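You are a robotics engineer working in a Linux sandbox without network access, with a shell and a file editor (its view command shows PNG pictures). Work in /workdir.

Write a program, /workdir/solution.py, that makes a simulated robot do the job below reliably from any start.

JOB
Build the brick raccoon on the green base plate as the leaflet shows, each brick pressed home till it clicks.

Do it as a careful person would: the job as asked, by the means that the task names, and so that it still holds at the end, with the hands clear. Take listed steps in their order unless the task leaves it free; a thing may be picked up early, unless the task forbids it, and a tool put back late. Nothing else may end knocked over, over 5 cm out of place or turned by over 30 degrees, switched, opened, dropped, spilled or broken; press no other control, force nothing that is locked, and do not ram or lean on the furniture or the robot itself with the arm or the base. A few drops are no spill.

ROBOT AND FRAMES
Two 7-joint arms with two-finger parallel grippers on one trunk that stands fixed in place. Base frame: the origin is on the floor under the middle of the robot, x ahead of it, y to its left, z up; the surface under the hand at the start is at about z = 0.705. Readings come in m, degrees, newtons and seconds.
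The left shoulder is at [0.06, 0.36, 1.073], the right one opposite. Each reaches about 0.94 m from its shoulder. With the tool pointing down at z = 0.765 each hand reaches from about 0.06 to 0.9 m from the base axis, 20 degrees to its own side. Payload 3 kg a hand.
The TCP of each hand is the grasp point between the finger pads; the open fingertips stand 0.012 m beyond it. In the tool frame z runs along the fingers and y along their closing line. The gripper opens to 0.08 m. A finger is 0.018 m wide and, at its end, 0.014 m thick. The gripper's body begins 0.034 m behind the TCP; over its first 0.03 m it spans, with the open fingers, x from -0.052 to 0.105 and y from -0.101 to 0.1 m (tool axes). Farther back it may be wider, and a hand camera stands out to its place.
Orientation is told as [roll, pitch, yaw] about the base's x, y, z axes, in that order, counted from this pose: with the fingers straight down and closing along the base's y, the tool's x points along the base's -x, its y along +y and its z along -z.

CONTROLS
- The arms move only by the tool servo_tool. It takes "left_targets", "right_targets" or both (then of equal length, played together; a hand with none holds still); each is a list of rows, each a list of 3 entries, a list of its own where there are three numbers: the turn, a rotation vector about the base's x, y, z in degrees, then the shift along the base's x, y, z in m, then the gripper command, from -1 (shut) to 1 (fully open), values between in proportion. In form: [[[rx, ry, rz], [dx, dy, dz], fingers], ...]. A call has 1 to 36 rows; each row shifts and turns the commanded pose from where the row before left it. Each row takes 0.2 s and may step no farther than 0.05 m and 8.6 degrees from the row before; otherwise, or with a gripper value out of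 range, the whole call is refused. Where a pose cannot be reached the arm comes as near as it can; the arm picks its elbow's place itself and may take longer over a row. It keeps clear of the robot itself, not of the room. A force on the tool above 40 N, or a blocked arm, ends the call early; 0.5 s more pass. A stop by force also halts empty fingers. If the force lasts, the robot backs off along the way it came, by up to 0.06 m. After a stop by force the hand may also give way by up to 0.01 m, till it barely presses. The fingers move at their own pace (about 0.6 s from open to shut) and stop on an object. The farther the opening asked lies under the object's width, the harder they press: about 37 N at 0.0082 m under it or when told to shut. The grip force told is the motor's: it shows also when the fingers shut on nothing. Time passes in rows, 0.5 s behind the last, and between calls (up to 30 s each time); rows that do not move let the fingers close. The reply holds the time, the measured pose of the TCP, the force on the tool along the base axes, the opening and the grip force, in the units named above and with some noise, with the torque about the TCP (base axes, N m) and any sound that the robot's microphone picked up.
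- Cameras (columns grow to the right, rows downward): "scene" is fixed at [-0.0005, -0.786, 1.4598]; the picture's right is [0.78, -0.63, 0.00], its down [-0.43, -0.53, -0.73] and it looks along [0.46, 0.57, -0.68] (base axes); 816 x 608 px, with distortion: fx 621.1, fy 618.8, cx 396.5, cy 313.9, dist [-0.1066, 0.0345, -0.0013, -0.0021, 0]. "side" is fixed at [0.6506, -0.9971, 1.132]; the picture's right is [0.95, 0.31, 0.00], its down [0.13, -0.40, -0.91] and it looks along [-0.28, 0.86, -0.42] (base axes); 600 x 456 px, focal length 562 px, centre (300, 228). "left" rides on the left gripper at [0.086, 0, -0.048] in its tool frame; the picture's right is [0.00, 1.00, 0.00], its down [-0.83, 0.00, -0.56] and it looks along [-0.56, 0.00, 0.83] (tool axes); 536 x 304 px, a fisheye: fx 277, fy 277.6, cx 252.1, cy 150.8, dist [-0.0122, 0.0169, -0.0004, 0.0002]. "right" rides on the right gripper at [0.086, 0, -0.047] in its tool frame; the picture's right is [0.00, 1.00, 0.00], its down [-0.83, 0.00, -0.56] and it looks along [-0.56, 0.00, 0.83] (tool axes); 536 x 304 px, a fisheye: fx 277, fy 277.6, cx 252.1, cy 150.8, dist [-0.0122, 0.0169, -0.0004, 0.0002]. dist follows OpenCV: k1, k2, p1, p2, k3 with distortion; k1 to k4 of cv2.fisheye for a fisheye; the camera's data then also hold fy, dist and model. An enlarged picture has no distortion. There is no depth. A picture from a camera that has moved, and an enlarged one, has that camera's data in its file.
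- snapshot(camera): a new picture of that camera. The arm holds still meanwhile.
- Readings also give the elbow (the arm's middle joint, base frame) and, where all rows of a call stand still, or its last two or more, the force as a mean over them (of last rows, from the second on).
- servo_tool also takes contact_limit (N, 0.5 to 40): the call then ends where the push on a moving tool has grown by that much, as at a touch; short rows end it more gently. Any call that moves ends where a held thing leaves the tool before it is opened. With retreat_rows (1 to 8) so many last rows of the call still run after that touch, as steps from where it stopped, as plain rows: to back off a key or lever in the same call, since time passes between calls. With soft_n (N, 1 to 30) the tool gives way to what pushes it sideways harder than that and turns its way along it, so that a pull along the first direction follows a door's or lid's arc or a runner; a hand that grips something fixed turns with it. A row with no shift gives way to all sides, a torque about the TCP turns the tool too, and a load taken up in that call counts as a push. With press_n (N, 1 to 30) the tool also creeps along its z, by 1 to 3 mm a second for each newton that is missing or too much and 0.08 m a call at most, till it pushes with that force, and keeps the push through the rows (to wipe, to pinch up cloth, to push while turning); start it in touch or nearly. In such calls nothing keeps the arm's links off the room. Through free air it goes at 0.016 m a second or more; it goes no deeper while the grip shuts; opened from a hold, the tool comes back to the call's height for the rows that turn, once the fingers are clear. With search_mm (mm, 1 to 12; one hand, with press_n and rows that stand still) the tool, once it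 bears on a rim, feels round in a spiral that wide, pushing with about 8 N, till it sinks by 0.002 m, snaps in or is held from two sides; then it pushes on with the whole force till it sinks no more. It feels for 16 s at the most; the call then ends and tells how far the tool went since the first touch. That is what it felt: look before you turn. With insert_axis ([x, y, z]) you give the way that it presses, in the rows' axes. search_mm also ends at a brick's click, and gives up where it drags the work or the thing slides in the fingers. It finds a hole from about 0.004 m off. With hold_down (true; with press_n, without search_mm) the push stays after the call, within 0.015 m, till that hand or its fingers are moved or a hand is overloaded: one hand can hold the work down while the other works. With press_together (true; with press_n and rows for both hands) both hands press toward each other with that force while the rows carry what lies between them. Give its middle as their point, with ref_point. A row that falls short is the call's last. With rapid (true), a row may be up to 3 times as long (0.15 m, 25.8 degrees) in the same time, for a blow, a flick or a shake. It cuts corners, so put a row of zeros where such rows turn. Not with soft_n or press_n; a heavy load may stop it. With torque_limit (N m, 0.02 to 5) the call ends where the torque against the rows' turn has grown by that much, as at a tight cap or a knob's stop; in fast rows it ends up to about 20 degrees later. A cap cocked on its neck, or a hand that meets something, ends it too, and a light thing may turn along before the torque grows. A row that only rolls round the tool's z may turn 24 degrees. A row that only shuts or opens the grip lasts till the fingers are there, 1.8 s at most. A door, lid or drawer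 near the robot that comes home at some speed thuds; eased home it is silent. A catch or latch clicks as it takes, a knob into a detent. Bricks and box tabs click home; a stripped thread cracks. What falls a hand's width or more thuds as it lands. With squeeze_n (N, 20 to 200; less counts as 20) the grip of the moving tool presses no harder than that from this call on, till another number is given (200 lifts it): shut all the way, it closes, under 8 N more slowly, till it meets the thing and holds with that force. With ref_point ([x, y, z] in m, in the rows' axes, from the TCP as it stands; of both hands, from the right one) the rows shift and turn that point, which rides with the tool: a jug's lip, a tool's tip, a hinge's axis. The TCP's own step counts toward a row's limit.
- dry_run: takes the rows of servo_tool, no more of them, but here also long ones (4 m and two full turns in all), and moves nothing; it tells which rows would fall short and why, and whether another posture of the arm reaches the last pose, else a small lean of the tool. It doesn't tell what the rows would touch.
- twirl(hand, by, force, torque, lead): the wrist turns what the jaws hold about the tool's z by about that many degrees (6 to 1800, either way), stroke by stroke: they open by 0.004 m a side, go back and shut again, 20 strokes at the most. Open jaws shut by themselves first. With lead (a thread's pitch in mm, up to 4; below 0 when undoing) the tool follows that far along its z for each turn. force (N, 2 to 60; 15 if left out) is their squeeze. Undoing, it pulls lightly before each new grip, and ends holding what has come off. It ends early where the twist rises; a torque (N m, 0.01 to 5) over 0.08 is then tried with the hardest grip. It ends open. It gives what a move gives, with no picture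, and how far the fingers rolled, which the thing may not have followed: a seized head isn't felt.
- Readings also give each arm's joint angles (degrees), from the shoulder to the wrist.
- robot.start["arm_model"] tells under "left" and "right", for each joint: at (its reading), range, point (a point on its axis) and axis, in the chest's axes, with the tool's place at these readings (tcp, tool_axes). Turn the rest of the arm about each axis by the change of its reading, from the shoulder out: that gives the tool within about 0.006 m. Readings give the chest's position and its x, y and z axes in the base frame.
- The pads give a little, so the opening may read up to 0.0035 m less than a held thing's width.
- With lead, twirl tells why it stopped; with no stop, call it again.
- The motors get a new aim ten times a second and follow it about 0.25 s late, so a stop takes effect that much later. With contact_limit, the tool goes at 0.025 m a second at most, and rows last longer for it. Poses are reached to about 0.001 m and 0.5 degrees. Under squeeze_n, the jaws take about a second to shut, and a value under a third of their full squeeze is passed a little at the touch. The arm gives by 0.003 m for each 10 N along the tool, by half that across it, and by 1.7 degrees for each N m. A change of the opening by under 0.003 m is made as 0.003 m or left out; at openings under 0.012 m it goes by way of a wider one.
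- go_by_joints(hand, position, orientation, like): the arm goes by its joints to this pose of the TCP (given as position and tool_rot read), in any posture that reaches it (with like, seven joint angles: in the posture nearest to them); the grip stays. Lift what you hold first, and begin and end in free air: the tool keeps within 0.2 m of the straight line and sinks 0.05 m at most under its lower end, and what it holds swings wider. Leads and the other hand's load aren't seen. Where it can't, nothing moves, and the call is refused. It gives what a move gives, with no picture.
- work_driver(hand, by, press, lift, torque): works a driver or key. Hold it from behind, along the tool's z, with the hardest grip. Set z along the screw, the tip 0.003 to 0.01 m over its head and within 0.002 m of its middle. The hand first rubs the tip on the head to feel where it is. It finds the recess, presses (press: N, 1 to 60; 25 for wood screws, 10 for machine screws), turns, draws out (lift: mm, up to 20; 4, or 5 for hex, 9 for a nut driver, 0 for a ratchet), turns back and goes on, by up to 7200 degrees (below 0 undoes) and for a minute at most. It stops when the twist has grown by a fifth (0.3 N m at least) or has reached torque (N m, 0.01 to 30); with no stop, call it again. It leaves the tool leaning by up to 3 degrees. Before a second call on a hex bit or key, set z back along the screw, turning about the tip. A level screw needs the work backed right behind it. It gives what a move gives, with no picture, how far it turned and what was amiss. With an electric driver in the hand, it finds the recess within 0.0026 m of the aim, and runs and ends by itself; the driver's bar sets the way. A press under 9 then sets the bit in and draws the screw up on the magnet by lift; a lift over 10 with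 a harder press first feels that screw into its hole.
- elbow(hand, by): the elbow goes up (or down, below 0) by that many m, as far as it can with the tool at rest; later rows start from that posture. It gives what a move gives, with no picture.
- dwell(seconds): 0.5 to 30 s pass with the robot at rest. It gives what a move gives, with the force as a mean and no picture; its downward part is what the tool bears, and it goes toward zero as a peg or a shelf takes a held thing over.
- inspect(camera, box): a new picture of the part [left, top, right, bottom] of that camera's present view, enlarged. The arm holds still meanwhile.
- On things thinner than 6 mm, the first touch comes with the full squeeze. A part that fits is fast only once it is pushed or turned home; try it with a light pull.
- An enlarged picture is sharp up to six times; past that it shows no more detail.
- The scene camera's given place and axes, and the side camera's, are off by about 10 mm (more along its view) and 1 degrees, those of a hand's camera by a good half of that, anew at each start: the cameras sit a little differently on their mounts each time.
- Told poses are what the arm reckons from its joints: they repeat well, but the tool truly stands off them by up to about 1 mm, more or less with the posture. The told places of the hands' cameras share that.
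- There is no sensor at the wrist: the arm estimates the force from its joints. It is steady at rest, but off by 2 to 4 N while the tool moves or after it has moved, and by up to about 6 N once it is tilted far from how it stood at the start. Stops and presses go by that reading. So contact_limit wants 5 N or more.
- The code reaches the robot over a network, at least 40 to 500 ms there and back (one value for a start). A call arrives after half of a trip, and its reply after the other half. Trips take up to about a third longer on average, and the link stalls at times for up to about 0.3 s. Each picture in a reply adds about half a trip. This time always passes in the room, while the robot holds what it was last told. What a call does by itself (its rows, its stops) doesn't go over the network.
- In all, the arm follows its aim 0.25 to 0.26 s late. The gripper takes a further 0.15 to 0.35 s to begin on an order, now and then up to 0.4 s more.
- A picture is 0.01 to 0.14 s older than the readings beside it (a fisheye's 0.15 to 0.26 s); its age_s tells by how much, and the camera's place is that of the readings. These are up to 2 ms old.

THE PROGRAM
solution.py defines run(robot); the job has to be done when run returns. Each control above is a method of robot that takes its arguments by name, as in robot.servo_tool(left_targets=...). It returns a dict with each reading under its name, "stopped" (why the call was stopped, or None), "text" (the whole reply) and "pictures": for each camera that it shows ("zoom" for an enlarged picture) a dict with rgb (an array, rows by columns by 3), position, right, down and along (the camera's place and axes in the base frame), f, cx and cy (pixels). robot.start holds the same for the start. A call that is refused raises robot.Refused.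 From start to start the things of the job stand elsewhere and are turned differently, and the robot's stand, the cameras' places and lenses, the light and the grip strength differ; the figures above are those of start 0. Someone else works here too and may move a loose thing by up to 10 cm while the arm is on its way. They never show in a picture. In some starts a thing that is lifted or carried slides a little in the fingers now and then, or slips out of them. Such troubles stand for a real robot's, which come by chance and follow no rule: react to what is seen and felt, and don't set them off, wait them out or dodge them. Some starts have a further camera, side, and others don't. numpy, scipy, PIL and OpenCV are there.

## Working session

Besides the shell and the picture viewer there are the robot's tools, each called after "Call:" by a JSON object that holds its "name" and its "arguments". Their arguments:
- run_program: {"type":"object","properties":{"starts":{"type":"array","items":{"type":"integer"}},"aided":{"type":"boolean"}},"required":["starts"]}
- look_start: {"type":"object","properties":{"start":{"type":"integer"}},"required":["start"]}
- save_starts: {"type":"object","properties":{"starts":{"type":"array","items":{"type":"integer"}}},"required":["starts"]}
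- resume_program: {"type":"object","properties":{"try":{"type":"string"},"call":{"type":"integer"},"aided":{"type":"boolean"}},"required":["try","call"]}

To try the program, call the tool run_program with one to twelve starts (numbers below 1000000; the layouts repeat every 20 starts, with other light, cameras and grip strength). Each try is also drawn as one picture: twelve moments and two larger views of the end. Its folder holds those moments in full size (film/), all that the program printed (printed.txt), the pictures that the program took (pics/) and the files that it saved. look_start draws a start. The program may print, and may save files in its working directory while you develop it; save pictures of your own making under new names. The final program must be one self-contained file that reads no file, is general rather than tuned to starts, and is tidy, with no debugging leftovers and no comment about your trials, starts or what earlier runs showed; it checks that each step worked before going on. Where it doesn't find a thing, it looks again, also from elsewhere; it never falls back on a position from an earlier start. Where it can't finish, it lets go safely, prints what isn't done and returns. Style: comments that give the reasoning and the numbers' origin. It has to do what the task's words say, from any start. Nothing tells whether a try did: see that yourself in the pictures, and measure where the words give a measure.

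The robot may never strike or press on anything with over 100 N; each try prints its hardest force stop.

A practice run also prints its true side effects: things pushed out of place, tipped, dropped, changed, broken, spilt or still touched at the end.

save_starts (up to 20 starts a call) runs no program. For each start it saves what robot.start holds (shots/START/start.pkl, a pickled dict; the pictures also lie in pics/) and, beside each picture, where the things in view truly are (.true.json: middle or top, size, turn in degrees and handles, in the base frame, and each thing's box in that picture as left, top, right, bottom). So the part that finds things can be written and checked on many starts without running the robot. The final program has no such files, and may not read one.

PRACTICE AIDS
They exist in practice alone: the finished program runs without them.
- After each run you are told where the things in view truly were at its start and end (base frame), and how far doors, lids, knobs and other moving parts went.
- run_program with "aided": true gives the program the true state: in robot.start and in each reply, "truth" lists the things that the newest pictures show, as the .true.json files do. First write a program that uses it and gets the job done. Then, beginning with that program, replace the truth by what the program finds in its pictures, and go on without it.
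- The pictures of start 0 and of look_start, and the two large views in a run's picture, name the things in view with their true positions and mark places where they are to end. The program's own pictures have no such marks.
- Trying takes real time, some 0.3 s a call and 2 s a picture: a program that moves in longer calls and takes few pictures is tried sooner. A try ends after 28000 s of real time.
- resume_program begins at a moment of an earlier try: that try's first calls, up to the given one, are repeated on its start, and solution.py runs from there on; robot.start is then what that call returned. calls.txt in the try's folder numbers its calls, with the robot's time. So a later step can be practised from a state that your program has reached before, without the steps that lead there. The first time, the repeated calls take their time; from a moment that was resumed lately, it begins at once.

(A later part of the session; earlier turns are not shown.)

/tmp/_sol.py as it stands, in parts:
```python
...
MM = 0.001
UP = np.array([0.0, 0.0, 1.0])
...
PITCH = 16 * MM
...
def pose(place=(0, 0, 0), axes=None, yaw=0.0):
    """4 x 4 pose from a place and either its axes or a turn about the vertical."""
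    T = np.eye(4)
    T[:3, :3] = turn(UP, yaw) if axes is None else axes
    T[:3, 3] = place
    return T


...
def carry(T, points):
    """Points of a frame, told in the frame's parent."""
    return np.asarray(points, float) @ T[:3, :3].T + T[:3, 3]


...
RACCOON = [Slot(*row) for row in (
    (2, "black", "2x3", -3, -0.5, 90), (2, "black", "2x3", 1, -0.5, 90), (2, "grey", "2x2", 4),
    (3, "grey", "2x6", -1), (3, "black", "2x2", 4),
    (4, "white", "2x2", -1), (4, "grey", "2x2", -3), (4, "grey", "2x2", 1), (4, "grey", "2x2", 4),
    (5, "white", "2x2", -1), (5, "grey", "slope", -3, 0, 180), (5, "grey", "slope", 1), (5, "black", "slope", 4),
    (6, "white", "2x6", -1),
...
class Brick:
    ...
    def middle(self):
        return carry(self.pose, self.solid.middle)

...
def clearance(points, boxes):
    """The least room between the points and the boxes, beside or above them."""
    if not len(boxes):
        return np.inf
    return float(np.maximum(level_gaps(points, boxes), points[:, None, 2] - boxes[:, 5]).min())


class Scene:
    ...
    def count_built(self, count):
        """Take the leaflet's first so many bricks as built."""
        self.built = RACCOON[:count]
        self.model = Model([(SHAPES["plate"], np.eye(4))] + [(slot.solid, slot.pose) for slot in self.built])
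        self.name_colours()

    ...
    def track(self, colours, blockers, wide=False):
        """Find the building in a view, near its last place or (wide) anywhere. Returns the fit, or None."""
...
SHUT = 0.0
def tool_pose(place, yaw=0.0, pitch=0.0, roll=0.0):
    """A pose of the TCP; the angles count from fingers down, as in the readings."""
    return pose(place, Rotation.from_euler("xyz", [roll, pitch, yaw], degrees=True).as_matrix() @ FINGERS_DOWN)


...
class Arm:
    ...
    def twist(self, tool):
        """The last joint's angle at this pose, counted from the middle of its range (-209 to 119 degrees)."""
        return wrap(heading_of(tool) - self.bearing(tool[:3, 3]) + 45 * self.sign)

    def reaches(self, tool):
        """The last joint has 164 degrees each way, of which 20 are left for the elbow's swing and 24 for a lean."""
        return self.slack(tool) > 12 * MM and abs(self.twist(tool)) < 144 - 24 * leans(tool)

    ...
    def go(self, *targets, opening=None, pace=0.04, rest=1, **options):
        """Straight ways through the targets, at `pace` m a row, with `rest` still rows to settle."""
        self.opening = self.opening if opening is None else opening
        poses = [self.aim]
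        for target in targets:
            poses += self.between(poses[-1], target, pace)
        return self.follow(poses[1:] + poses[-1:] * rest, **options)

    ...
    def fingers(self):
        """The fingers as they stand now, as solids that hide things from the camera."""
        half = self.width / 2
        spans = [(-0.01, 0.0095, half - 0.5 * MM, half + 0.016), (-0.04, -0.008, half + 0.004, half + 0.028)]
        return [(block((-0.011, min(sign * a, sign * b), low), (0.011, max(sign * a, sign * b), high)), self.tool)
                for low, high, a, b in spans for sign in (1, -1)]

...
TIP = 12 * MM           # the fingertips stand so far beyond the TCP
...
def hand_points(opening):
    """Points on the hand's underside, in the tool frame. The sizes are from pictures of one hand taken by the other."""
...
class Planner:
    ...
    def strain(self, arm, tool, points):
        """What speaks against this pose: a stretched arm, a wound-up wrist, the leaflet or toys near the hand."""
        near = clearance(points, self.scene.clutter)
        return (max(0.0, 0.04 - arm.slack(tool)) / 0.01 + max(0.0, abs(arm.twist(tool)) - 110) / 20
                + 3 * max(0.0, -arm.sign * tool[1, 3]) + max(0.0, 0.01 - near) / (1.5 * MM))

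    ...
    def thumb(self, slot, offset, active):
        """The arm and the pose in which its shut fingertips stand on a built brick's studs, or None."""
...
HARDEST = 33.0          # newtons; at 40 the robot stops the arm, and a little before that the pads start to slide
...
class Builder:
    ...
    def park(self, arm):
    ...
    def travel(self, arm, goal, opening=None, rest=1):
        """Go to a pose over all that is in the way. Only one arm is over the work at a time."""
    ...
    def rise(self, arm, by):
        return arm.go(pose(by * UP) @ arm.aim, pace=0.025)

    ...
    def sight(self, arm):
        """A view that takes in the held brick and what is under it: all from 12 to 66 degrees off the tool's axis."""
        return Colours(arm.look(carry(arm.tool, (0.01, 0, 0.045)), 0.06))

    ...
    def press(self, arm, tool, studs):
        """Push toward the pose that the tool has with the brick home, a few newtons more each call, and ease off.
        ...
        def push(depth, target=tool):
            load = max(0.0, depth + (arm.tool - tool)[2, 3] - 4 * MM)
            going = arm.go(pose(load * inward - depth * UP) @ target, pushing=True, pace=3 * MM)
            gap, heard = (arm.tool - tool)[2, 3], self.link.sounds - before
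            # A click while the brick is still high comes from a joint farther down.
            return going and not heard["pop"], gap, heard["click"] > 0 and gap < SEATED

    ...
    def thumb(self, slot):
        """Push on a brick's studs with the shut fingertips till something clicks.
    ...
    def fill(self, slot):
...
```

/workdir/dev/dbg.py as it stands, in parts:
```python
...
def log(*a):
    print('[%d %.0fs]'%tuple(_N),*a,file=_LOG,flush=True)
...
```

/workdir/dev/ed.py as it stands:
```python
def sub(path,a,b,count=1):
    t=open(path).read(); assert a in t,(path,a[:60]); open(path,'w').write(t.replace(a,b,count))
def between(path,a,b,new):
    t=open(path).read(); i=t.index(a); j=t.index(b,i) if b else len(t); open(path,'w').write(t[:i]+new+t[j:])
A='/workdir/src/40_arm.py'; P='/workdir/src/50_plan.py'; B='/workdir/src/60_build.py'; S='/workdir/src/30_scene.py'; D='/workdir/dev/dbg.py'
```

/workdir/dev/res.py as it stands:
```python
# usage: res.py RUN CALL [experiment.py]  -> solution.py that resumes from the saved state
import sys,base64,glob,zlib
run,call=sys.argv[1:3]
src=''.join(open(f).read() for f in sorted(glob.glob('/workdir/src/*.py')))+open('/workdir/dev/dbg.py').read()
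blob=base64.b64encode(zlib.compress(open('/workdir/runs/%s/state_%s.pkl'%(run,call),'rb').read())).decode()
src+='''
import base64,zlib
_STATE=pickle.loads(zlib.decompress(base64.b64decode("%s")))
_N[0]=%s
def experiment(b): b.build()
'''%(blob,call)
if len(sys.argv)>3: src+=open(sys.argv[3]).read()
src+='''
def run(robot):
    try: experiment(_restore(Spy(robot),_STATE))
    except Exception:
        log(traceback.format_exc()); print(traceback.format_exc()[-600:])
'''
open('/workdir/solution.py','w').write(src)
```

```bash
cd /workdir && cat > dev/e_pop.py <<'EOF'
def push_at(b,slot,off,studs,lean=0,quarters=range(4),cap=None):
    global HARDEST
    old=HARDEST; HARDEST=cap or old
    studs_T=b.scene.plate@slot.pose@pose(slot.solid.studs.mean(0)+np.array(off)*MM)
    boxes,ch=b.scene.boxes(),[]
    for q,arm in itertools.product(quarters,b.arms):
        for p in {lean,-lean}:
            tool=studs_T@tool_pose((0,0,0),90*q,p)@pose((0,0,-TIP-MM))
            if lean: tool=pose((9*MM*abs(np.sin(np.radians(p))))*UP)@tool
            pts=carry(tool,hand_points(SHUT))
            if arm.reaches(tool) and clearance(pts+2*MM*UP,boxes)>1.5*MM:
                ch.append((b.planner.strain(arm,tool,pts)+2*(arm is not b.active)+abs(arm.twist(tool)-arm.twist(arm.tool))/180,arm,tool))
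    if not ch: log('NO WAY',slot,off); HARDEST=old; return
    _,arm,tool=min(ch,key=lambda c:c[0])
    b.travel(arm,pose(8*MM*UP)@tool,SHUT,rest=3)
    j=b.link.joined
    b.press(arm,tool,studs); b.rise(arm,0.012)
    log('PUSH',slot,off,'->',b.link.joined-j); HARDEST=old
def wake(b,n):
    for a in b.arms: a.reply=b.link.start
    arm=b.active; arm.aim=arm.tool; arm.opening=SHUT
    b.scene.count_built(n)
    b.rise(arm,0.03)
    b.scene.track(b.sight(arm),arm.fingers())
def experiment(b):
    b.active=b.arms[1]
    wake(b,18)
    top=RACCOON[17]
    for off in ((16,0,0),(-16,0,0),(32,0,0),(-32,0,0),(0,11,0),(0,-11,0),(32,11,0),(32,-11,0),(-32,11,0),(-32,-11,0)):
        push_at(b,top,off,12 if abs(off[0])<20 else 6)
EOF
python dev/res.py 042_start314 461 dev/e_pop.py
```

```text
(no output)
```

Call:
{"name": "resume_program", "arguments": {"try": "042_start314", "call": 604}}

```text
start 314: the program ran to its end; ended at 1313 s after 157 calls; force stops 0; side effects: none; picture: runs/043_start314/film.png
truly, at the start (base frame, m): green base plate middle [0.74, -0.028, 0.71], turned 123.0 degrees; black two-by-three brick middle [0.74, -0.303, 0.722], turned -91.0 degrees; black two-by-three brick middle [0.675, -0.446, 0.722], turned -171.0 degrees; grey two-by-two brick middle [0.679, 0.221, 0.722], turned 87.0 degrees; grey two-by-six brick middle [0.593, -0.282, 0.722], turned 69.0 degrees; black two-by-two brick middle [0.602, 0.159, 0.722], turned -116.0 degrees; grey two-by-two brick middle [0.533, 0.288, 0.717], turned 48.0 degrees; white two-by-two brick middle [0.729, -0.551, 0.717], turned -126.0 degrees; grey two-by-two brick middle [0.531, 0.055, 0.717], turned -68.0 degrees; grey two-by-two brick middle [0.612, -0.126,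 0.717], turned -47.0 degrees; grey two-by-two sloped brick middle [0.609, 0.463, 0.717], turned 35.0 degrees; white two-by-two brick middle [0.609, 0.24, 0.722], turned -37.0 degrees; grey two-by-two sloped brick middle [0.578, -0.571, 0.717], turned 150.0 degrees; black two-by-two sloped brick middle [0.673, -0.359, 0.722], turned 94.0 degrees; white two-by-six brick middle [0.742, 0.191, 0.722], turned -89.0 degrees; black two-by-two brick middle [0.745, -0.445, 0.722], turned 127.0 degrees
truly, at the end (base frame, m): green base plate middle [0.746, -0.019, 0.71], turned 124.0 degrees; black two-by-three brick middle [0.748, -0.037, 0.723], turned -146.0 degrees; black two-by-three brick middle [0.712, 0.016, 0.723], turned -146.0 degrees; grey two-by-two brick middle [0.782, -0.072, 0.762], turned -146.0 degrees; grey two-by-six brick middle [0.737, -0.006, 0.838], turned 124.0 degrees; black two-by-two brick middle [0.719, 0.021, 0.819], turned -146.0 degrees; grey two-by-two brick middle [0.737, -0.006, 0.819], turned -56.0 degrees; white two-by-two brick middle [0.737, -0.006, 0.761], turned -146.0 degrees; grey two-by-two brick middle [0.719, 0.021, 0.761], turned -146.0 degrees; grey two-by-two brick middle [0.782, -0.072, 0.723], turned 34.0 degrees; grey two-by-two sloped brick middle [0.719, 0.021, 0.781], turned 124.0 degrees; white two-by-two brick middle [0.737, -0.006, 0.781], turned -56.0 degrees; grey two-by-two sloped brick middle [0.755, -0.032, 0.781], turned -55.0 degrees; black two-by-two sloped brick middle [0.782, -0.072, 0.781], turned -56.0 degrees; white two-by-six brick middle [0.737, -0.006, 0.8], turned -56.0 degrees; black two-by-two brick middle [0.782, -0.072, 0.742], turned -55.0 degrees
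```

```bash
cd /workdir && grep "PUSH\|PRESS\|NO WAY\|heard" runs/043_start314/log.txt | cut -c1-200
```

```text
[480 1118s]   PRESS False taken None at (-0.0 -0.1) 0.1|2 -1.0|4 -1.1|8 -1.1|10 -1.1|15 -1.1|18 -1.1|21 -1.1|24 -1.1|26 -1.1|29 -1.2|30 -1.2|32 -1.1|33 -1.2|34 -1.0|2 -0.9|3 drift (0.5 0.3)
[481 1119s] PUSH step 8: grey 2x6 at stud -1 (16, 0, 0) -> 0
[497 1142s]   PRESS False taken None at (-0.3 0.3) -0.5|2 -1.1|6 -1.0|8 -1.1|12 -1.1|16 -1.1|18 -1.1|21 -1.1|24 -1.1|28 -1.1|29 -1.1|31 -1.2|32 -1.2|34 -1.0|3 -1.0|3 drift (0.4 0.5)
[498 1143s] PUSH step 8: grey 2x6 at stud -1 (-16, 0, 0) -> 0
[511 1162s]   PRESS False taken None at (-0.0 0.2) 0.4|3 -1.0|4 -1.0|8 -1.0|11 -1.0|14 -1.0|17 -1.0|20 -1.0|22 -1.1|26 -1.0|28 -1.0|2 -1.0|2 drift (-0.0 0.2)
[512 1163s] PUSH step 8: grey 2x6 at stud -1 (32, 0, 0) -> 0
[525 1182s]   PRESS False taken None at (-0.5 0.0) 0.2|2 -1.0|4 -1.0|8 -1.0|11 -1.0|15 -1.0|17 -1.0|20 -1.0|22 -1.0|26 -1.0|29 -1.3|2 -1.3|2 drift (0.9 0.2)
[526 1183s] PUSH step 8: grey 2x6 at stud -1 (-32, 0, 0) -> 0
[542 1206s]   PRESS False taken None at (0.0 -0.4) 0.0|2 -1.0|5 -1.0|8 -1.0|10 -1.0|14 -1.0|18 -1.1|20 -1.1|23 -1.2|26 -1.2|29 -1.2|30 -1.2|32 -1.2|34 -1.2|3 -1.2|2 drift (0.3 -0.4)
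[543 1207s] PUSH step 8: grey 2x6 at stud -1 (0, 11, 0) -> 0
[559 1230s]   PRESS False taken None at (-0.4 -0.0) 0.4|2 -1.0|4 -1.1|7 -1.1|10 -1.1|13 -1.1|16 -1.1|20 -1.1|22 -1.1|25 -1.1|28 -1.2|31 -1.2|32 -1.2|34 -1.1|2 -1.1|1 drift (0.0 0.0)
[560 1231s] PUSH step 8: grey 2x6 at stud -1 (0, -11, 0) -> 0
[573 1250s]   PRESS False taken None at (-0.4 0.0) 0.1|3 -1.2|4 -1.2|8 -1.3|10 -1.2|13 -1.2|15 -1.2|20 -1.2|22 -1.2|25 -1.2|28 -1.2|4 -1.2|3 drift (-0.1 0.1)
[574 1251s] PUSH step 8: grey 2x6 at stud -1 (32, 11, 0) -> 0
[589 1272s]   PRESS False taken None at (-0.0 0.2) -0.2|2 -1.2|4 -1.2|8 -1.2|11 -1.2|14 -1.2|16 -1.2|21 -1.2|23 -1.2|27 -1.3|28 -1.3|29 -1.3|30 -1.2|2 -1.2|2 drift (0.1 0.1)
[590 1273s] PUSH step 8: grey 2x6 at stud -1 (32, -11, 0) -> 0
[603 1292s]   PRESS False taken None at (-0.3 -0.1) 0.3|2 -1.2|6 -1.3|10 -1.3|12 -1.3|15 -1.3|18 -1.3|23 -1.3|25 -1.3|28 -1.2|29 -1.3|4 -1.2|3 drift (0.2 -0.0)
[604 1293s] PUSH step 8: grey 2x6 at stud -1 (-32, 11, 0) -> 0
[617 1312s]   PRESS False taken None at (-0.2 -0.2) -0.1|2 -1.1|2 -1.1|7 -1.1|9 -1.1|14 -1.2|16 -1.2|20 -1.2|22 -1.2|26 -1.2|29 -1.2|2 -1.1|2 drift (2.4 0.4)
[618 1313s] PUSH step 8: grey 2x6 at stud -1 (-32, -11, 0) -> 0
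```

```bash
cd /workdir && python - <<'EOF'
t=open('dev/e_pop.py').read()
i=t.index('def experiment')
open('dev/e_push.py','w').write(t[:i])
open('dev/e_pop.py','w').write(t[:i]+'''def experiment(b):
    b.active=b.arms[1]
    wake(b,18)
    push_at(b,RACCOON[12],(0,0,0),6)
    for k in (0,1):
        for lean in (25,35,44):
            if push_at(b,RACCOON[k],(-19,0,0),5,lean=lean) is not None: break
    b.park(b.active)
''')
EOF
sed -i 's/; HARDEST=old$/; HARDEST=old; return b.link.joined-j/' dev/e_pop.py dev/e_push.py
python dev/res.py 042_start314 461 dev/e_pop.py
```

```text
(no output)
```

Call:
{"name": "resume_program", "arguments": {"try": "042_start314", "call": 604}}

```text
start 314: the program ran to its end; ended at 1124 s after 16 calls; force stops 0; side effects: none; picture: runs/044_start314/film.png
truly, at the start (base frame, m): green base plate middle [0.74, -0.028, 0.71], turned 123.0 degrees; black two-by-three brick middle [0.74, -0.303, 0.722], turned -91.0 degrees; black two-by-three brick middle [0.675, -0.446, 0.722], turned -171.0 degrees; grey two-by-two brick middle [0.679, 0.221, 0.722], turned 87.0 degrees; grey two-by-six brick middle [0.593, -0.282, 0.722], turned 69.0 degrees; black two-by-two brick middle [0.602, 0.159, 0.722], turned -116.0 degrees; grey two-by-two brick middle [0.533, 0.288, 0.717], turned 48.0 degrees; white two-by-two brick middle [0.729, -0.551, 0.717], turned -126.0 degrees; grey two-by-two brick middle [0.531, 0.055, 0.717], turned -68.0 degrees; grey two-by-two brick middle [0.612, -0.126, 0.717], turned -47.0 degrees; grey two-by-two sloped brick middle [0.609, 0.463, 0.717], turned 35.0 degrees; white two-by-two brick middle [0.609, 0.24, 0.722], turned -37.0 degrees; grey two-by-two sloped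 brick middle [0.578, -0.571, 0.717], turned 150.0 degrees; black two-by-two sloped brick middle [0.673, -0.359, 0.722], turned 94.0 degrees; white two-by-six brick middle [0.742, 0.191, 0.722], turned -89.0 degrees; black two-by-two brick middle [0.745, -0.445, 0.722], turned 127.0 degrees
truly, at the end (base frame, m): green base plate middle [0.748, -0.021, 0.71], turned 124.0 degrees; black two-by-three brick middle [0.75, -0.039, 0.723], turned -146.0 degrees; black two-by-three brick middle [0.714, 0.014, 0.723], turned -146.0 degrees; grey two-by-two brick middle [0.784, -0.074, 0.762], turned -146.0 degrees; grey two-by-six brick middle [0.739, -0.007, 0.839], turned 124.0 degrees; black two-by-two brick middle [0.721, 0.019, 0.819], turned -146.0 degrees; grey two-by-two brick middle [0.739, -0.007, 0.819], turned -56.0 degrees; white two-by-two brick middle [0.739, -0.007, 0.761], turned -146.0 degrees; grey two-by-two brick middle [0.721, 0.019, 0.761], turned -146.0 degrees; grey two-by-two brick middle [0.784, -0.074, 0.723], turned 34.0 degrees; grey two-by-two sloped brick middle [0.721, 0.019, 0.781], turned 124.0 degrees; white two-by-two brick middle [0.739, -0.007, 0.781], turned -56.0 degrees; grey two-by-two sloped brick middle [0.757, -0.034, 0.781], turned -56.0 degrees; black two-by-two sloped brick middle [0.784, -0.074, 0.781], turned -56.0 degrees; white two-by-six brick middle [0.739, -0.007, 0.8], turned -56.0 degrees; black two-by-two brick middle [0.784, -0.074, 0.742], turned -56.0 degrees
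```

```bash
cd /workdir && grep "PUSH\|PRESS\|NO WAY\|heard\|Error\|stop" runs/044_start314/log.txt | cut -c1-200
```

```text
[463 1093s] NO WAY step 5: black slope at stud +4 (0, 0, 0)
[463 1093s] NO WAY step 2: black 2x3 at stud -3 (-19, 0, 0)
[463 1093s] NO WAY step 2: black 2x3 at stud -3 (-19, 0, 0)
[468 1104s]   PRESS False taken None at (1.8 -0.5) -0.3|3 -2.1|2 -2.1|2 -2.1|2 drift (1.8 -0.5)
[469 1105s] PUSH step 2: black 2x3 at stud -3 (-19, 0, 0) -> 0
[469 1105s] NO WAY step 2: black 2x3 at stud +1 (-19, 0, 0)
[469 1105s] NO WAY step 2: black 2x3 at stud +1 (-19, 0, 0)
[475 1116s]   PRESS False taken None at (3.0 0.1) 0.4|3 -1.8|3 -3.8|2 -3.8|2 -3.8|2 drift (3.0 0.1)
[476 1118s] PUSH step 2: black 2x3 at stud +1 (-19, 0, 0) -> 0
```

```bash
cd /workdir && python - <<'EOF'
t=open('dev/e_push.py').read()
t=t.replace("""    j=b.link.joined
""","""    j=b.link.joined
    if lean:
        arm.go(pose(-12*MM*UP)@tool,contact_limit=5); log('touch',((arm.tool-tool)[:3,3]*1000).round(1)); tool=pose(arm.tool[:3,3],tool[:3,:3])
""")
open('dev/e_push.py','w').write(t)
open('dev/e_pop.py','w').write(t+'''def experiment(b):
    b.active=b.arms[1]
    wake(b,18)
    for lean in (15,25,35):
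        if push_at(b,RACCOON[12],(0,0,0),6,lean=lean) is not None: break
    for k in (0,1):
        for lean in (25,35,44):
            if push_at(b,RACCOON[k],(-19,0,0),5,lean=lean) is not None: break
    b.park(b.active)
''')
EOF
python dev/res.py 042_start314 461 dev/e_pop.py
```

```text
(no output)
```

Call:
{"name": "resume_program", "arguments": {"try": "042_start314", "call": 604}}

```text
start 314: the program ran to its end; ended at 1167 s after 44 calls; force stops 0; side effects: none; picture: runs/045_start314/film.png
truly, at the start (base frame, m): green base plate middle [0.74, -0.028, 0.71], turned 123.0 degrees; black two-by-three brick middle [0.74, -0.303, 0.722], turned -91.0 degrees; black two-by-three brick middle [0.675, -0.446, 0.722], turned -171.0 degrees; grey two-by-two brick middle [0.679, 0.221, 0.722], turned 87.0 degrees; grey two-by-six brick middle [0.593, -0.282, 0.722], turned 69.0 degrees; black two-by-two brick middle [0.602, 0.159, 0.722], turned -116.0 degrees; grey two-by-two brick middle [0.533, 0.288, 0.717], turned 48.0 degrees; white two-by-two brick middle [0.729, -0.551, 0.717], turned -126.0 degrees; grey two-by-two brick middle [0.531, 0.055, 0.717], turned -68.0 degrees; grey two-by-two brick middle [0.612, -0.126, 0.717], turned -47.0 degrees; grey two-by-two sloped brick middle [0.609, 0.463, 0.717], turned 35.0 degrees; white two-by-two brick middle [0.609, 0.24, 0.722], turned -37.0 degrees; grey two-by-two sloped brick middle [0.578, -0.571, 0.717], turned 150.0 degrees; black two-by-two sloped brick middle [0.673, -0.359, 0.722], turned 94.0 degrees; white two-by-six brick middle [0.742, 0.191, 0.722], turned -89.0 degrees; black two-by-two brick middle [0.745, -0.445, 0.722], turned 127.0 degrees
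truly, at the end (base frame, m): green base plate middle [0.751, -0.019, 0.71], turned 124.0 degrees; black two-by-three brick middle [0.753, -0.037, 0.723], turned -146.0 degrees; black two-by-three brick middle [0.717, 0.016, 0.723], turned -146.0 degrees; grey two-by-two brick middle [0.787, -0.072, 0.762], turned -146.0 degrees; grey two-by-six brick middle [0.742, -0.006, 0.839], turned 124.0 degrees; black two-by-two brick middle [0.724, 0.021, 0.819], turned -146.0 degrees; grey two-by-two brick middle [0.742, -0.006, 0.819], turned -56.0 degrees; white two-by-two brick middle [0.742, -0.006, 0.761], turned -146.0 degrees; grey two-by-two brick middle [0.724, 0.021, 0.761], turned -146.0 degrees; grey two-by-two brick middle [0.787, -0.072, 0.723], turned 34.0 degrees; grey two-by-two sloped brick middle [0.724, 0.021, 0.781], turned 124.0 degrees; white two-by-two brick middle [0.742, -0.006, 0.781], turned -56.0 degrees; grey two-by-two sloped brick middle [0.76, -0.032, 0.781], turned -56.0 degrees; black two-by-two sloped brick middle [0.786, -0.072, 0.781], turned -56.0 degrees; white two-by-six brick middle [0.742, -0.006, 0.8], turned -56.0 degrees; black two-by-two brick middle [0.787, -0.072, 0.742], turned -56.0 degrees
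```

```bash
cd /workdir && grep "PUSH\|PRESS\|NO WAY\|heard\|Error\|stop\|touch" runs/045_start314/log.txt | cut -c1-200
```

```text
[465 1101s]   servo right 2 {'contact_limit': 5} pos [0.7816, -0.0707, 0.805] F [0.0, 0.8, 3.3] w 0.0 stopped in row 1 (right hand): the force on the tool changed by as much as was asked; the commande
[465 1101s] touch [ 0.7 -0.4 -2.9]
[477 1117s]   PRESS False taken None at (0.1 -0.9) 0.1|2 0.0|5 0.2|9 0.1|13 0.1|15 0.1|18 0.0|21 0.0|24 0.0|27 -0.1|30 0.2|2 0.3|0 drift (-1.5 -0.3)
[478 1118s] PUSH step 5: black slope at stud +4 (0, 0, 0) -> 0
[478 1118s] NO WAY step 2: black 2x3 at stud -3 (-19, 0, 0)
[478 1118s] NO WAY step 2: black 2x3 at stud -3 (-19, 0, 0)
[480 1126s]   servo right 2 {'contact_limit': 5} pos [0.691, -0.0021, 0.7431] F [-1.8, -0.3, 0.8] w 0.0 stopped in row 2 (right hand): the force on the tool changed by as much as was asked; the comman
[480 1126s] touch [ 0.2 -0.4 -7.9]
[490 1139s]   PRESS False taken None at (0.1 -0.1) 0.2|1 -0.2|4 -0.3|8 -0.3|11 -0.6|14 -0.6|18 -0.8|22 -1.6|25 -1.5|2 -1.5|2 drift (1.3 -0.1)
[491 1140s] PUSH step 2: black 2x3 at stud -3 (-19, 0, 0) -> 0
[491 1140s] NO WAY step 2: black 2x3 at stud +1 (-19, 0, 0)
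[491 1140s] NO WAY step 2: black 2x3 at stud +1 (-19, 0, 0)
[493 1147s]   servo right 2 {'contact_limit': 5} pos [0.7269, -0.055, 0.7418] F [-3.9, 0.1, 1.6] w 0.0 stopped in row 2 (right hand): the force on the tool changed by as much as was asked; the command
[493 1147s] touch [ 0.2 -0.3 -9.2]
[503 1160s]   PRESS False taken None at (-0.2 -0.2) 0.0|2 -0.1|4 -0.1|8 -0.2|12 -0.5|17 -0.5|19 -0.7|23 -1.4|25 -1.2|3 -1.2|3 drift (0.7 -0.1)
[504 1161s] PUSH step 2: black 2x3 at stud +1 (-19, 0, 0) -> 0
```

```bash
cd /workdir && cat runs/*/log.txt | grep -o "heard:[^|]*" | sort | uniq -c | sort -rn | head -20; head -5 runs/042_start314/calls.txt; sed -n 600,604p runs/042_start314/calls.txt | cut -c1-300
```

```text
     43 heard: click 
     39 heard: click
      7 heard: pop
      6 heard: thud
      1 heard: thud 
      1 heard: pop, pop
      1 heard: pop, click
      1 heard: click, pop, pop, pop 
      1 heard: click, pop, pop
      1 heard: click, pop
      1 heard: click, click
1 2.7 s servo_tool
2 4.7 s servo_tool
3 5.1 s inspect
4 9.3 s servo_tool
5 9.6 s inspect
600 1086.0 s servo_tool
601 1087.3 s servo_tool
602 1088.5 s servo_tool
603 1090.2 s servo_tool
604 1091.4 s servo_tool
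```

```bash
cd /workdir && for f in $(grep -l "pop" runs/*/log.txt); do echo "$f: $(grep -h 'pop\|FIRM' $f | sed -e 's/servo [a-z]* [0-9]* {[^}]*} pos [^]]*]//' -e 's/ w 0[.0-9]*//' -e 's/  */ /g' | cut -c1-60 | tr '\n' ';' | cut -c1-330)"; done
```

```text
runs/020_start4/log.txt: [270 504s] F [-0.6, 0.2, 8.9] heard: pop;
runs/023_start115/log.txt: [516 1022s] F [-1.0, 0.1, 2.9] heard: click, pop, pop, pop |;[553 1075s] FIRM done 17 19;[615 1171s] FIRM done 19 20;
runs/023_start117/log.txt: [108 227s] F [1.4, -0.8, 9.8] heard: click, pop;[535 964s] F [-6.1, 1.0, 30.7] heard: pop, pop;[537 966s] F [-5.0, 0.7, 32.5] heard: click, pop, pop;[576 1016s] FIRM done 18 20;
runs/023_start119/log.txt: [309 533s] F [-1.5, -0.5, 8.3] heard: pop;
runs/025_start116/log.txt:  if not hasattr(b,'true'): b.true=b.pose; b.lean=_LEAN.pop(0;IndexError: pop from empty list;
runs/041_start300/log.txt: [643 1246s] F [-2.1, 2.7, 24.1] heard: pop;
runs/041_start309/log.txt: [414 795s] F [-2.1, -1.1, 5.8] heard: pop;
runs/042_start314/log.txt: [560 1029s] F [-1.4, -0.8, 18.0] heard: pop;[785 1352s] FIRM done 17 18;[937 1610s] FIRM done 19 20;
runs/042_start316/log.txt: [201 423s] F [-4.5, 0.1, 11.3] heard: pop;[295 540s] FIRM done 5 5;
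runs/042_start317/log.txt: [377 614s] F [-1.4, -0.5, 1.3] heard: pop, click;
runs/042_start318/log.txt: [273 473s] F [0.1, 1.3, 2.8] heard: pop;[304 514s] FIRM done 11 11;
```

```bash
cd /workdir && grep -H "click, click" runs/*/log.txt | cut -c1-250; echo; grep -n "FILL\|PRESS\|heard\|THUMB\|finish\|FIRM\|FOUND" runs/042_start318/log.txt | awk -F'[][ ]' '$2>=262 && $2<=306' | cut -d: -f2- | cut -c1-200; echo;  grep -n "FILL\|PRESS\|heard\|THUMB\|finish\|FIRM\|FOUND" runs/042_start316/log.txt | awk -F'[][ ]' '$2>=189 && $2<=296' | cut -d: -f2- | cut -c1-200
```

```text
runs/023_start119/log.txt:[310 534s]   servo left 2 {} pos [0.6577, 0.0223, 0.7892] F [-2.5, 0.6, 9.5] w 0.0307 heard: click, click

[263 455s]   PRESS True taken 2x2 at (0.1 0.2) 3.1|6 3.1|10 0.8|12 0.8|4 drift (0.4 0.1)
[266 458s]   finish True joined 10 built 10 
[266 458s] == FILL step 5: grey slope at stud -3
[273 473s]   servo right 2 {} pos [0.5377, -0.4023, 0.7327] F [0.1, 1.3, 2.8] w 0.0306 heard: pop
[284 488s]   PRESS True taken slope at (-0.5 0.0) 2.5|6 2.2|10 1.8|12 -0.2|11 -0.6|14 -0.4|1 drift (-2.3 0.3)
[287 491s]   finish True joined 10 built 11 DOUBT
[287 491s]   THUMB step 3: grey 2x6 at stud -1 False
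[287 491s]   THUMB step 2: black 2x3 at stud +1 False
[287 491s]   THUMB step 2: black 2x3 at stud -3 False
[298 506s]   PRESS False taken None at (-0.9 0.1) -0.1|1 -0.2|4 -0.3|8 -0.3|10 -0.3|13 -0.4|17 -0.4|20 -0.4|23 -0.3|1 -0.3|1 drift (0.2 -0.2)
[299 507s]   THUMB step 5: grey slope at stud -3 False
[303 513s]   PRESS True taken None at (-0.0 -0.4) 0.1|4 -0.3|6 -0.2|4 drift (-0.0 -0.4)
[304 514s]   THUMB step 5: white 2x2 at stud -1 True
[304 514s] FIRM done 11 11
[304 514s] == FILL step 5: grey slope at stud +1

[189 403s]   finish True joined 4 built 4 
[189 403s] == FILL step 3: black 2x2 at stud +4
[201 423s]   servo left 2 {} pos [0.7623, 0.1729, 0.7534] F [-4.5, 0.1, 11.3] w 0.0308 heard: pop
[203 425s]   PRESS False taken 2x2 at (0.0 0.3) 3.4|7 2.8|11 2.8|6 2.8|2 drift (0.6 0.8)
[211 435s]   PRESS True taken None at (-0.4 -0.5) 2.6|7 2.6|10 0.8|11 0.8|2 drift (-0.0 0.2)
[212 436s]   THUMB step 3: black 2x2 at stud +4 True
[213 436s]   finish True joined 4 built 5 DOUBT
[227 454s]   PRESS False taken None at (0.5 0.7) -0.3|1 -0.4|4 -0.4|7 -0.4|11 -0.4|14 -0.4|18 -0.4|22 -0.4|25 -0.4|29 -0.4|31 -0.4|32 -0.2|1 -0.2|1 drift (-0.0 0.0)
[237 466s]   PRESS False taken None at (0.0 0.3) -0.2|3 -0.3|7 -0.4|10 -0.2|14 -0.2|16 -0.2|22 -0.3|4 -0.3|3 drift (0.0 -0.2)
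[247 479s]   PRESS False taken None at (0.1 0.5) -0.1|2 -0.3|5 -0.2|8 -0.2|12 -0.2|14 -0.2|19 -0.2|2 -0.2|1 drift (0.3 0.5)
[257 492s]   PRESS False taken None at (0.5 1.1) 0.3|1 -0.3|4 -0.3|8 -0.3|11 -0.3|14 -0.3|20 -0.2|1 -0.2|1 drift (0.6 0.1)
[267 504s]   PRESS False taken None at (0.3 1.2) -0.1|3 -0.3|6 -0.4|9 -0.4|13 -0.4|15 -0.5|20 -0.4|2 -0.4|2 drift (0.5 0.5)
[277 517s]   PRESS False taken None at (0.1 0.6) -0.1|3 -0.2|6 -0.3|10 -0.3|13 -0.3|16 -0.3|21 -0.2|2 -0.2|2 drift (0.2 0.7)
[287 530s]   PRESS False taken None at (0.7 0.5) -0.4|2 -0.4|5 -0.4|8 -0.4|11 -0.5|16 -0.5|20 -0.4|1 -0.4|1 drift (0.5 0.4)
[288 531s]   THUMB step 3: grey 2x6 at stud -1 False
[288 531s]   THUMB step 2: black 2x3 at stud +1 False
[288 531s]   THUMB step 2: black 2x3 at stud -3 False
[294 539s]   PRESS True taken None at (-0.2 -0.3) 0.9|3 0.8|7 0.5|10 -0.5|13 -0.4|2 drift (-0.2 0.1)
[295 540s]   THUMB step 3: black 2x2 at stud +4 True
[295 540s] FIRM done 5 5
[295 540s] == FILL step 4: white 2x2 at stud -1
```

```bash
cd /workdir && cp -r src /tmp/src_before_thumb && python - <<'EOF'
import sys; sys.path.insert(0,'dev')
from ed import *
between(B,'''        A brick clicks only with all its studs home at once.''','''                self.rise(choice[0], 0.012)''','''        A brick clicks only with all its studs home at once, and twelve of them take about all that the arm may
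        push. So a long brick goes down one end at a time, by pushes a stud's pitch off its middle. These take a
        quarter less; farther out, they would lever the other end up again.
        """
        for offset in 2 * [PITCH, -PITCH] if slot.shape == "2x6" else [0.0]:
            choice = self.planner.thumb(slot, offset, self.active)
            if choice and self.travel(choice[0], pose(8 * MM * UP) @ choice[1], SHUT, rest=3):
                joined = self.link.joined
                self.press(*choice, len(slot.seats))
''')
EOF
cat > dev/e_one.py <<'EOF'
def experiment(b):
    b.fill(RACCOON[len(b.scene.built)])
    b.park(b.active)
EOF
python dev/res.py 042_start314 461 dev/e_one.py
```

```text
(no output)
```

Call:
{"name": "resume_program", "arguments": {"try": "042_start314", "call": 461}}

```text
start 314: the program ran to its end; ended at 1119 s after 165 calls; force stops 0; side effects: none; picture: runs/046_start314/film.png
truly, at the start (base frame, m): green base plate middle [0.74, -0.028, 0.71], turned 123.0 degrees; black two-by-three brick middle [0.74, -0.303, 0.722], turned -91.0 degrees; black two-by-three brick middle [0.675, -0.446, 0.722], turned -171.0 degrees; grey two-by-two brick middle [0.679, 0.221, 0.722], turned 87.0 degrees; grey two-by-six brick middle [0.593, -0.282, 0.722], turned 69.0 degrees; black two-by-two brick middle [0.602, 0.159, 0.722], turned -116.0 degrees; grey two-by-two brick middle [0.533, 0.288, 0.717], turned 48.0 degrees; white two-by-two brick middle [0.729, -0.551, 0.717], turned -126.0 degrees; grey two-by-two brick middle [0.531, 0.055, 0.717], turned -68.0 degrees; grey two-by-two brick middle [0.612, -0.126, 0.717], turned -47.0 degrees; grey two-by-two sloped brick middle [0.609, 0.463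, 0.717], turned 35.0 degrees; white two-by-two brick middle [0.609, 0.24, 0.722], turned -37.0 degrees; grey two-by-two sloped brick middle [0.578, -0.571, 0.717], turned 150.0 degrees; black two-by-two sloped brick middle [0.673, -0.359, 0.722], turned 94.0 degrees; white two-by-six brick middle [0.742, 0.191, 0.722], turned -89.0 degrees; black two-by-two brick middle [0.745, -0.445, 0.722], turned 127.0 degrees
truly, at the end (base frame, m): green base plate middle [0.749, -0.022, 0.71], turned 123.0 degrees; black two-by-three brick middle [0.751, -0.04, 0.723], turned -147.0 degrees; black two-by-three brick middle [0.716, 0.014, 0.723], turned -147.0 degrees; grey two-by-two brick middle [0.784, -0.076, 0.762], turned -147.0 degrees; grey two-by-six brick middle [0.74, -0.008, 0.839], turned 123.0 degrees; black two-by-two brick middle [0.723, 0.018, 0.819], turned -147.0 degrees; grey two-by-two brick middle [0.74, -0.008, 0.819], turned -57.0 degrees; white two-by-two brick middle [0.74, -0.009, 0.762], turned -147.0 degrees; grey two-by-two brick middle [0.722, 0.018, 0.761], turned -147.0 degrees; grey two-by-two brick middle [0.784, -0.076, 0.723], turned 33.0 degrees; grey two-by-two sloped brick middle [0.722, 0.018, 0.781], turned 123.0 degrees; white two-by-two brick middle [0.74, -0.009, 0.781], turned -57.0 degrees; grey two-by-two sloped brick middle [0.758, -0.035, 0.781], turned -57.0 degrees; black two-by-two sloped brick middle [0.783, -0.076, 0.781], turned -57.0 degrees; white two-by-six brick middle [0.74, -0.009, 0.8], turned -57.0 degrees; black two-by-two brick middle [0.784, -0.076, 0.742], turned -57.0 degrees
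```

```bash
cd /workdir && grep "PRESS\|heard\|Error\|stop\|finish" runs/046_start314/log.txt | cut -c1-200
```

```text
[487 921s]   PRESS False taken 2x6 at (0.4 -0.3) 3.2|6 3.2|9 3.1|14 3.0|16 3.0|20 2.9|22 2.8|26 2.7|28 2.7|30 2.4|32 2.3|34 2.2|6 2.2|2 drift (-0.1 -0.1)
[505 947s]   PRESS False taken None at (-0.4 -0.3) 1.3|6 1.5|10 1.4|12 1.4|16 1.4|18 1.4|23 1.4|26 1.3|29 1.1|29 -0.2|30 -0.2|32 -0.2|33 0.1|3 0.1|2 drift (0.2 -0.1)
[522 970s]   PRESS False taken None at (-0.2 -0.2) 1.0|3 0.8|8 0.9|12 0.7|14 0.7|16 0.7|19 -0.5|22 -0.5|24 -0.9|28 -0.9|30 -0.9|30 -0.9|32 -0.9|34 -0.9|2 -0.9|1 drift (0.2 -0.1)
[540 995s]   PRESS False taken None at (-0.2 0.1) 0.6|2 -0.5|5 -0.5|7 -0.6|9 -0.7|12 -0.7|15 -0.7|19 -0.8|23 -0.9|26 -0.9|28 -1.0|29 -1.0|31 -1.0|32 -1.0|35 -0.9|1 -0.9|1 drift (-0.1 0.0)
[556 1018s]   PRESS False taken None at (0.7 0.2) 0.0|3 -0.9|5 -0.9|10 -1.0|14 -1.0|18 -1.0|20 -1.0|24 -1.0|26 -1.0|29 -1.0|31 -1.0|33 -1.0|34 -0.9|5 -0.9|4 drift (0.6 0.1)
[573 1042s]   PRESS False taken None at (0.6 -0.2) 0.6|2 -0.9|3 -0.9|7 -1.0|9 -1.0|14 -1.0|16 -1.0|19 -1.0|22 -1.0|25 -1.1|29 -1.1|32 -1.1|33 -0.9|2 -0.9|2 drift (0.7 0.1)
[590 1065s]   PRESS False taken None at (-0.3 -0.3) -0.1|2 -0.7|4 -0.8|8 -0.9|12 -0.9|15 -0.9|18 -0.9|20 -0.9|23 -0.9|28 -1.0|29 -1.0|30 -1.0|32 -1.0|33 -0.8|2 -0.8|2 drift (-0.3 -0.5)
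[607 1089s]   PRESS False taken None at (-0.1 -0.4) 0.3|4 -1.0|5 -1.1|8 -1.1|12 -1.1|16 -1.1|18 -1.1|22 -1.2|24 -1.2|27 -1.2|30 -1.2|31 -1.2|33 -1.2|34 -1.0|2 -1.0|2 drift (-0.1 -0.5)
[624 1113s]   PRESS False taken None at (0.0 -0.5) 0.4|3 -1.0|5 -0.9|8 -1.0|10 -1.1|15 -1.1|18 -1.1|21 -1.1|23 -1.1|27 -1.1|30 -1.1|30 -1.1|32 -1.1|34 -1.0|3 -0.9|3 drift (-0.1 0.1)
[625 1114s]   finish True joined 17 built 18 DOUBT
```

```bash
cd /workdir && grep "FILL\|PRESS\|heard\|THUMB\|finish\|FIRM\|FOUND\|HANG" runs/042_start314/log.txt | awk -F'[][ ]' '$2<=461' | grep -v "finish True" | cut -c1-190
```

```text
[36 75s] == FILL step 2: black 2x3 at stud -3
[54 141s]   PRESS True taken 2x3 at (0.1 -0.4) 3.2|7 3.0|10 2.9|13 2.9|18 0.3|15 0.3|1 drift (-0.1 -1.0)
[57 144s] == FILL step 2: black 2x3 at stud +1
[77 177s]   PRESS True taken 2x3 at (0.2 0.3) 3.1|6 3.0|9 2.9|12 2.7|15 1.6|16 -0.1|21 -0.1|1 drift (-0.2 0.4)
[80 180s] == FILL step 2: grey 2x2 at stud +4
[99 211s]   PRESS True taken 2x2 at (0.3 -0.2) 3.2|8 3.0|11 0.7|11 0.3|13 0.2|17 0.2|3 drift (0.1 0.4)
[102 214s] == FILL step 3: grey 2x6 at stud -1
[120 247s]   PRESS True taken 2x6 at (0.2 -0.3) 3.7|8 3.7|12 3.5|14 3.4|18 3.3|20 3.0|22 0.3|23 0.3|3 drift (0.1 -0.2)
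[123 250s] == FILL step 3: black 2x2 at stud +4
[139 286s]   PRESS True taken 2x2 at (0.2 -0.6) 3.8|6 3.6|10 3.2|13 0.8|12 1.1|2 drift (-0.2 -0.1)
[142 288s] == FILL step 4: white 2x2 at stud -1
[160 322s]   PRESS True taken 2x2 at (0.0 -0.0) 3.1|7 3.0|9 2.7|13 0.4|12 0.4|2 drift (-1.5 -0.2)
[163 325s] == FILL step 4: grey 2x2 at stud -3
[180 360s]   PRESS True taken 2x2 at (-0.3 0.6) 3.3|6 3.2|9 1.1|7 0.6|11 0.6|-2 drift (-0.2 0.4)
[183 364s] == FILL step 4: grey 2x2 at stud +1
[213 427s]   PRESS True taken 2x2 at (-0.1 -0.2) 3.6|8 3.3|11 0.8|10 0.6|12 0.6|2 drift (-0.1 -0.5)
[216 430s] == FILL step 4: grey 2x2 at stud +4
[248 506s]   PRESS True taken 2x2 at (0.1 -0.3) 3.7|8 3.5|10 3.3|14 0.4|11 0.4|1 drift (-0.1 0.2)
[251 509s] == FILL step 5: white 2x2 at stud -1
[268 544s]   PRESS True taken 2x2 at (0.4 0.1) 3.1|6 3.0|9 2.6|12 0.2|10 0.2|2 drift (0.3 -0.4)
[271 547s] == FILL step 5: grey slope at stud -3
[289 580s]   PRESS True taken slope at (-0.4 -0.3) 3.8|5 3.6|7 1.4|8 0.8|12 0.8|0 drift (0.2 -0.2)
[292 583s] == FILL step 5: grey slope at stud +1
[316 631s]   PRESS False BLOCKED slope at (0.4 -0.1) 3.8|8 3.8|11 3.8|14 3.8|17 3.8|22 3.8|24 3.8|8 3.7|2 drift (0.2 -0.0)
[329 648s]   PRESS False BLOCKED slope at (-0.1 0.3) 3.9|9 3.9|12 3.8|15 3.9|18 3.9|23 3.8|8 3.9|2 drift (-0.2 -0.3)
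[340 662s]   PRESS True taken slope at (-0.1 -0.3) 3.1|7 2.9|10 0.8|12 -0.1|14 -0.2|4 drift (0.1 -0.7)
[343 665s] == FILL step 5: black slope at stud +4
[358 695s]   PRESS True taken slope at (-0.1 0.4) 2.7|7 2.6|9 2.3|11 -0.5|11 -0.6|3 drift (0.0 0.9)
[361 698s] == FILL step 6: white 2x6 at stud -1
[388 747s]   PRESS True taken 2x6 at (-0.4 -0.2) 3.8|9 3.6|13 3.5|15 3.4|18 3.3|21 2.7|22 0.9|19 0.7|25 0.7|26 0.6|28 0.6|28 0.8|-1 drift (-0.2 -0.3)
[391 750s] == FILL step 7: grey 2x2 at stud -1
[419 802s]   PRESS True taken 2x2 at (-0.2 -0.0) 3.1|6 2.9|9 2.7|12 -0.2|12 -0.2|1 drift (0.1 -0.5)
[422 805s] == FILL step 7: black 2x2 at stud -3
[438 835s]   PRESS True taken 2x2 at (-0.5 0.0) 2.7|5 2.6|10 2.4|12 -0.2|12 0.0|3 drift (-0.9 -0.3)
[441 838s] == FILL step 7: black 2x2 at stud +1
[458 874s]   PRESS True taken 2x2 at (-0.1 -0.0) 3.5|8 3.3|10 3.1|13 0.4|13 0.4|2 drift (-0.2 0.5)
[461 877s] == FILL step 8: grey 2x6 at stud -1
```

```bash
cd /workdir && cat dev/e_push.py > dev/e_pop.py && cat >> dev/e_pop.py <<'EOF'
def experiment(b):
    b.active=b.arms[1]
    wake(b,18)
    top=RACCOON[17]
    for off in ((0,13,0),(0,-13,0),(-28,0,0),(28,0,0),(-28,13,0),(-28,-13,0),(28,13,0),(28,-13,0),(-40,0,0),(40,0,0),(-40,0,0),(40,0,0)):
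        if push_at(b,top,off,12 if abs(off[0])<30 else 5): break
EOF
python dev/res.py 042_start314 461 dev/e_pop.py; tail -3 runs/046_start314/calls.txt; grep -n "^\[62[0-9]" runs/046_start314/verbose.txt | cut -c1-120
```

```text
624 1113.0 s servo_tool
625 1114.2 s servo_tool
626 1119.1 s servo_tool
154:[620 1107s] right 2 {'pushing': True} tool [729.7   2.3 862.5] aim-tool [ -3.2   -1.72 -18.9 ] [-0.3   0.64 -0.01] F
155:[621 1108s] right 2 {'pushing': True} tool [729.7   2.3 862.5] aim-tool [ -3.45  -1.85 -20.1 ] [-0.3   0.64 -0.01] F
156:[622 1109s] right 2 {'pushing': True} tool [729.7   2.3 862.5] aim-tool [ -3.7   -1.99 -21.3 ] [-0.3   0.64 -0.01] F
157:[623 1112s] right 9 {'pushing': True} tool [729.4   2.3 862.6] aim-tool [ 0.2  -0.04 -0.1 ] [-0.08 -0.06 -0.  ] F [-
158:[624 1113s] right 2 {'pushing': True} tool [729.4   2.3 862.7] aim-tool [ 0.   0.  -0.1] [ 0.06 -0.08 -0.  ] F [-1.1
159:[625 1114s] right 2 {} tool [729.2   2.2 874.7] aim-tool [ 0.13  0.06 -0.06] [ 0.04 -0.05 -0.  ] F [-0.7  0.4 -0.1] 
160:[626 1119s] right 20 {} tool [ 419.7 -500.2 1049.3] aim-tool [0.2  0.13 0.46] [0.07 0.13 0.2 ] F [-1.1  0.4  2.3] w 
```

Call:
{"name": "resume_program", "arguments": {"try": "046_start314", "call": 625}}

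```text
start 314: the program ran to its end; ended at 1132 s after 13 calls; force stops 0; side effects: none; picture: runs/047_start314/film.png
truly, at the start (base frame, m): green base plate middle [0.74, -0.028, 0.71], turned 123.0 degrees; black two-by-three brick middle [0.74, -0.303, 0.722], turned -91.0 degrees; black two-by-three brick middle [0.675, -0.446, 0.722], turned -171.0 degrees; grey two-by-two brick middle [0.679, 0.221, 0.722], turned 87.0 degrees; grey two-by-six brick middle [0.593, -0.282, 0.722], turned 69.0 degrees; black two-by-two brick middle [0.602, 0.159, 0.722], turned -116.0 degrees; grey two-by-two brick middle [0.533, 0.288, 0.717], turned 48.0 degrees; white two-by-two brick middle [0.729, -0.551, 0.717], turned -126.0 degrees; grey two-by-two brick middle [0.531, 0.055, 0.717], turned -68.0 degrees; grey two-by-two brick middle [0.612, -0.126, 0.717], turned -47.0 degrees; grey two-by-two sloped brick middle [0.609, 0.463, 0.717], turned 35.0 degrees; white two-by-two brick middle [0.609, 0.24, 0.722], turned -37.0 degrees; grey two-by-two sloped brick middle [0.578, -0.571, 0.717], turned 150.0 degrees; black two-by-two sloped brick middle [0.673, -0.359, 0.722], turned 94.0 degrees; white two-by-six brick middle [0.742, 0.191, 0.722], turned -89.0 degrees; black two-by-two brick middle [0.745, -0.445, 0.722], turned 127.0 degrees
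truly, at the end (base frame, m): green base plate middle [0.749, -0.022, 0.71], turned 123.0 degrees; black two-by-three brick middle [0.751, -0.04, 0.723], turned -147.0 degrees; black two-by-three brick middle [0.716, 0.014, 0.723], turned -147.0 degrees; grey two-by-two brick middle [0.784, -0.076, 0.762], turned -147.0 degrees; grey two-by-six brick middle [0.741, -0.008, 0.839], turned 123.0 degrees; black two-by-two brick middle [0.723, 0.018, 0.819], turned -147.0 degrees; grey two-by-two brick middle [0.74, -0.008, 0.819], turned -57.0 degrees; white two-by-two brick middle [0.74, -0.009, 0.762], turned -147.0 degrees; grey two-by-two brick middle [0.723, 0.018, 0.762], turned -147.0 degrees; grey two-by-two brick middle [0.784, -0.076, 0.723], turned 33.0 degrees; grey two-by-two sloped brick middle [0.723, 0.018, 0.781], turned 123.0 degrees; white two-by-two brick middle [0.74, -0.009, 0.781], turned -57.0 degrees; grey two-by-two sloped brick middle [0.758, -0.035, 0.781], turned -57.0 degrees; black two-by-two sloped brick middle [0.784, -0.076, 0.781], turned -57.0 degrees; white two-by-six brick middle [0.74, -0.008, 0.8], turned -57.0 degrees; black two-by-two brick middle [0.784, -0.076, 0.742], turned -57.0 degrees
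```

```bash
cd /workdir && grep "PUSH\|PRESS\|NO WAY\|heard\|Error\|stop\|touch" runs/047_start314/log.txt | cut -c1-200
```

```text
[473 1131s]   PRESS True taken None at (0.6 0.2) 0.4|2 -1.0|4 -1.0|8 -1.0|10 -1.0|15 -1.0|17 -1.0|21 -1.1|23 -1.1|4 drift (0.4 0.3)
[474 1132s] PUSH step 8: grey 2x6 at stud -1 (0, 13, 0) -> 1
```

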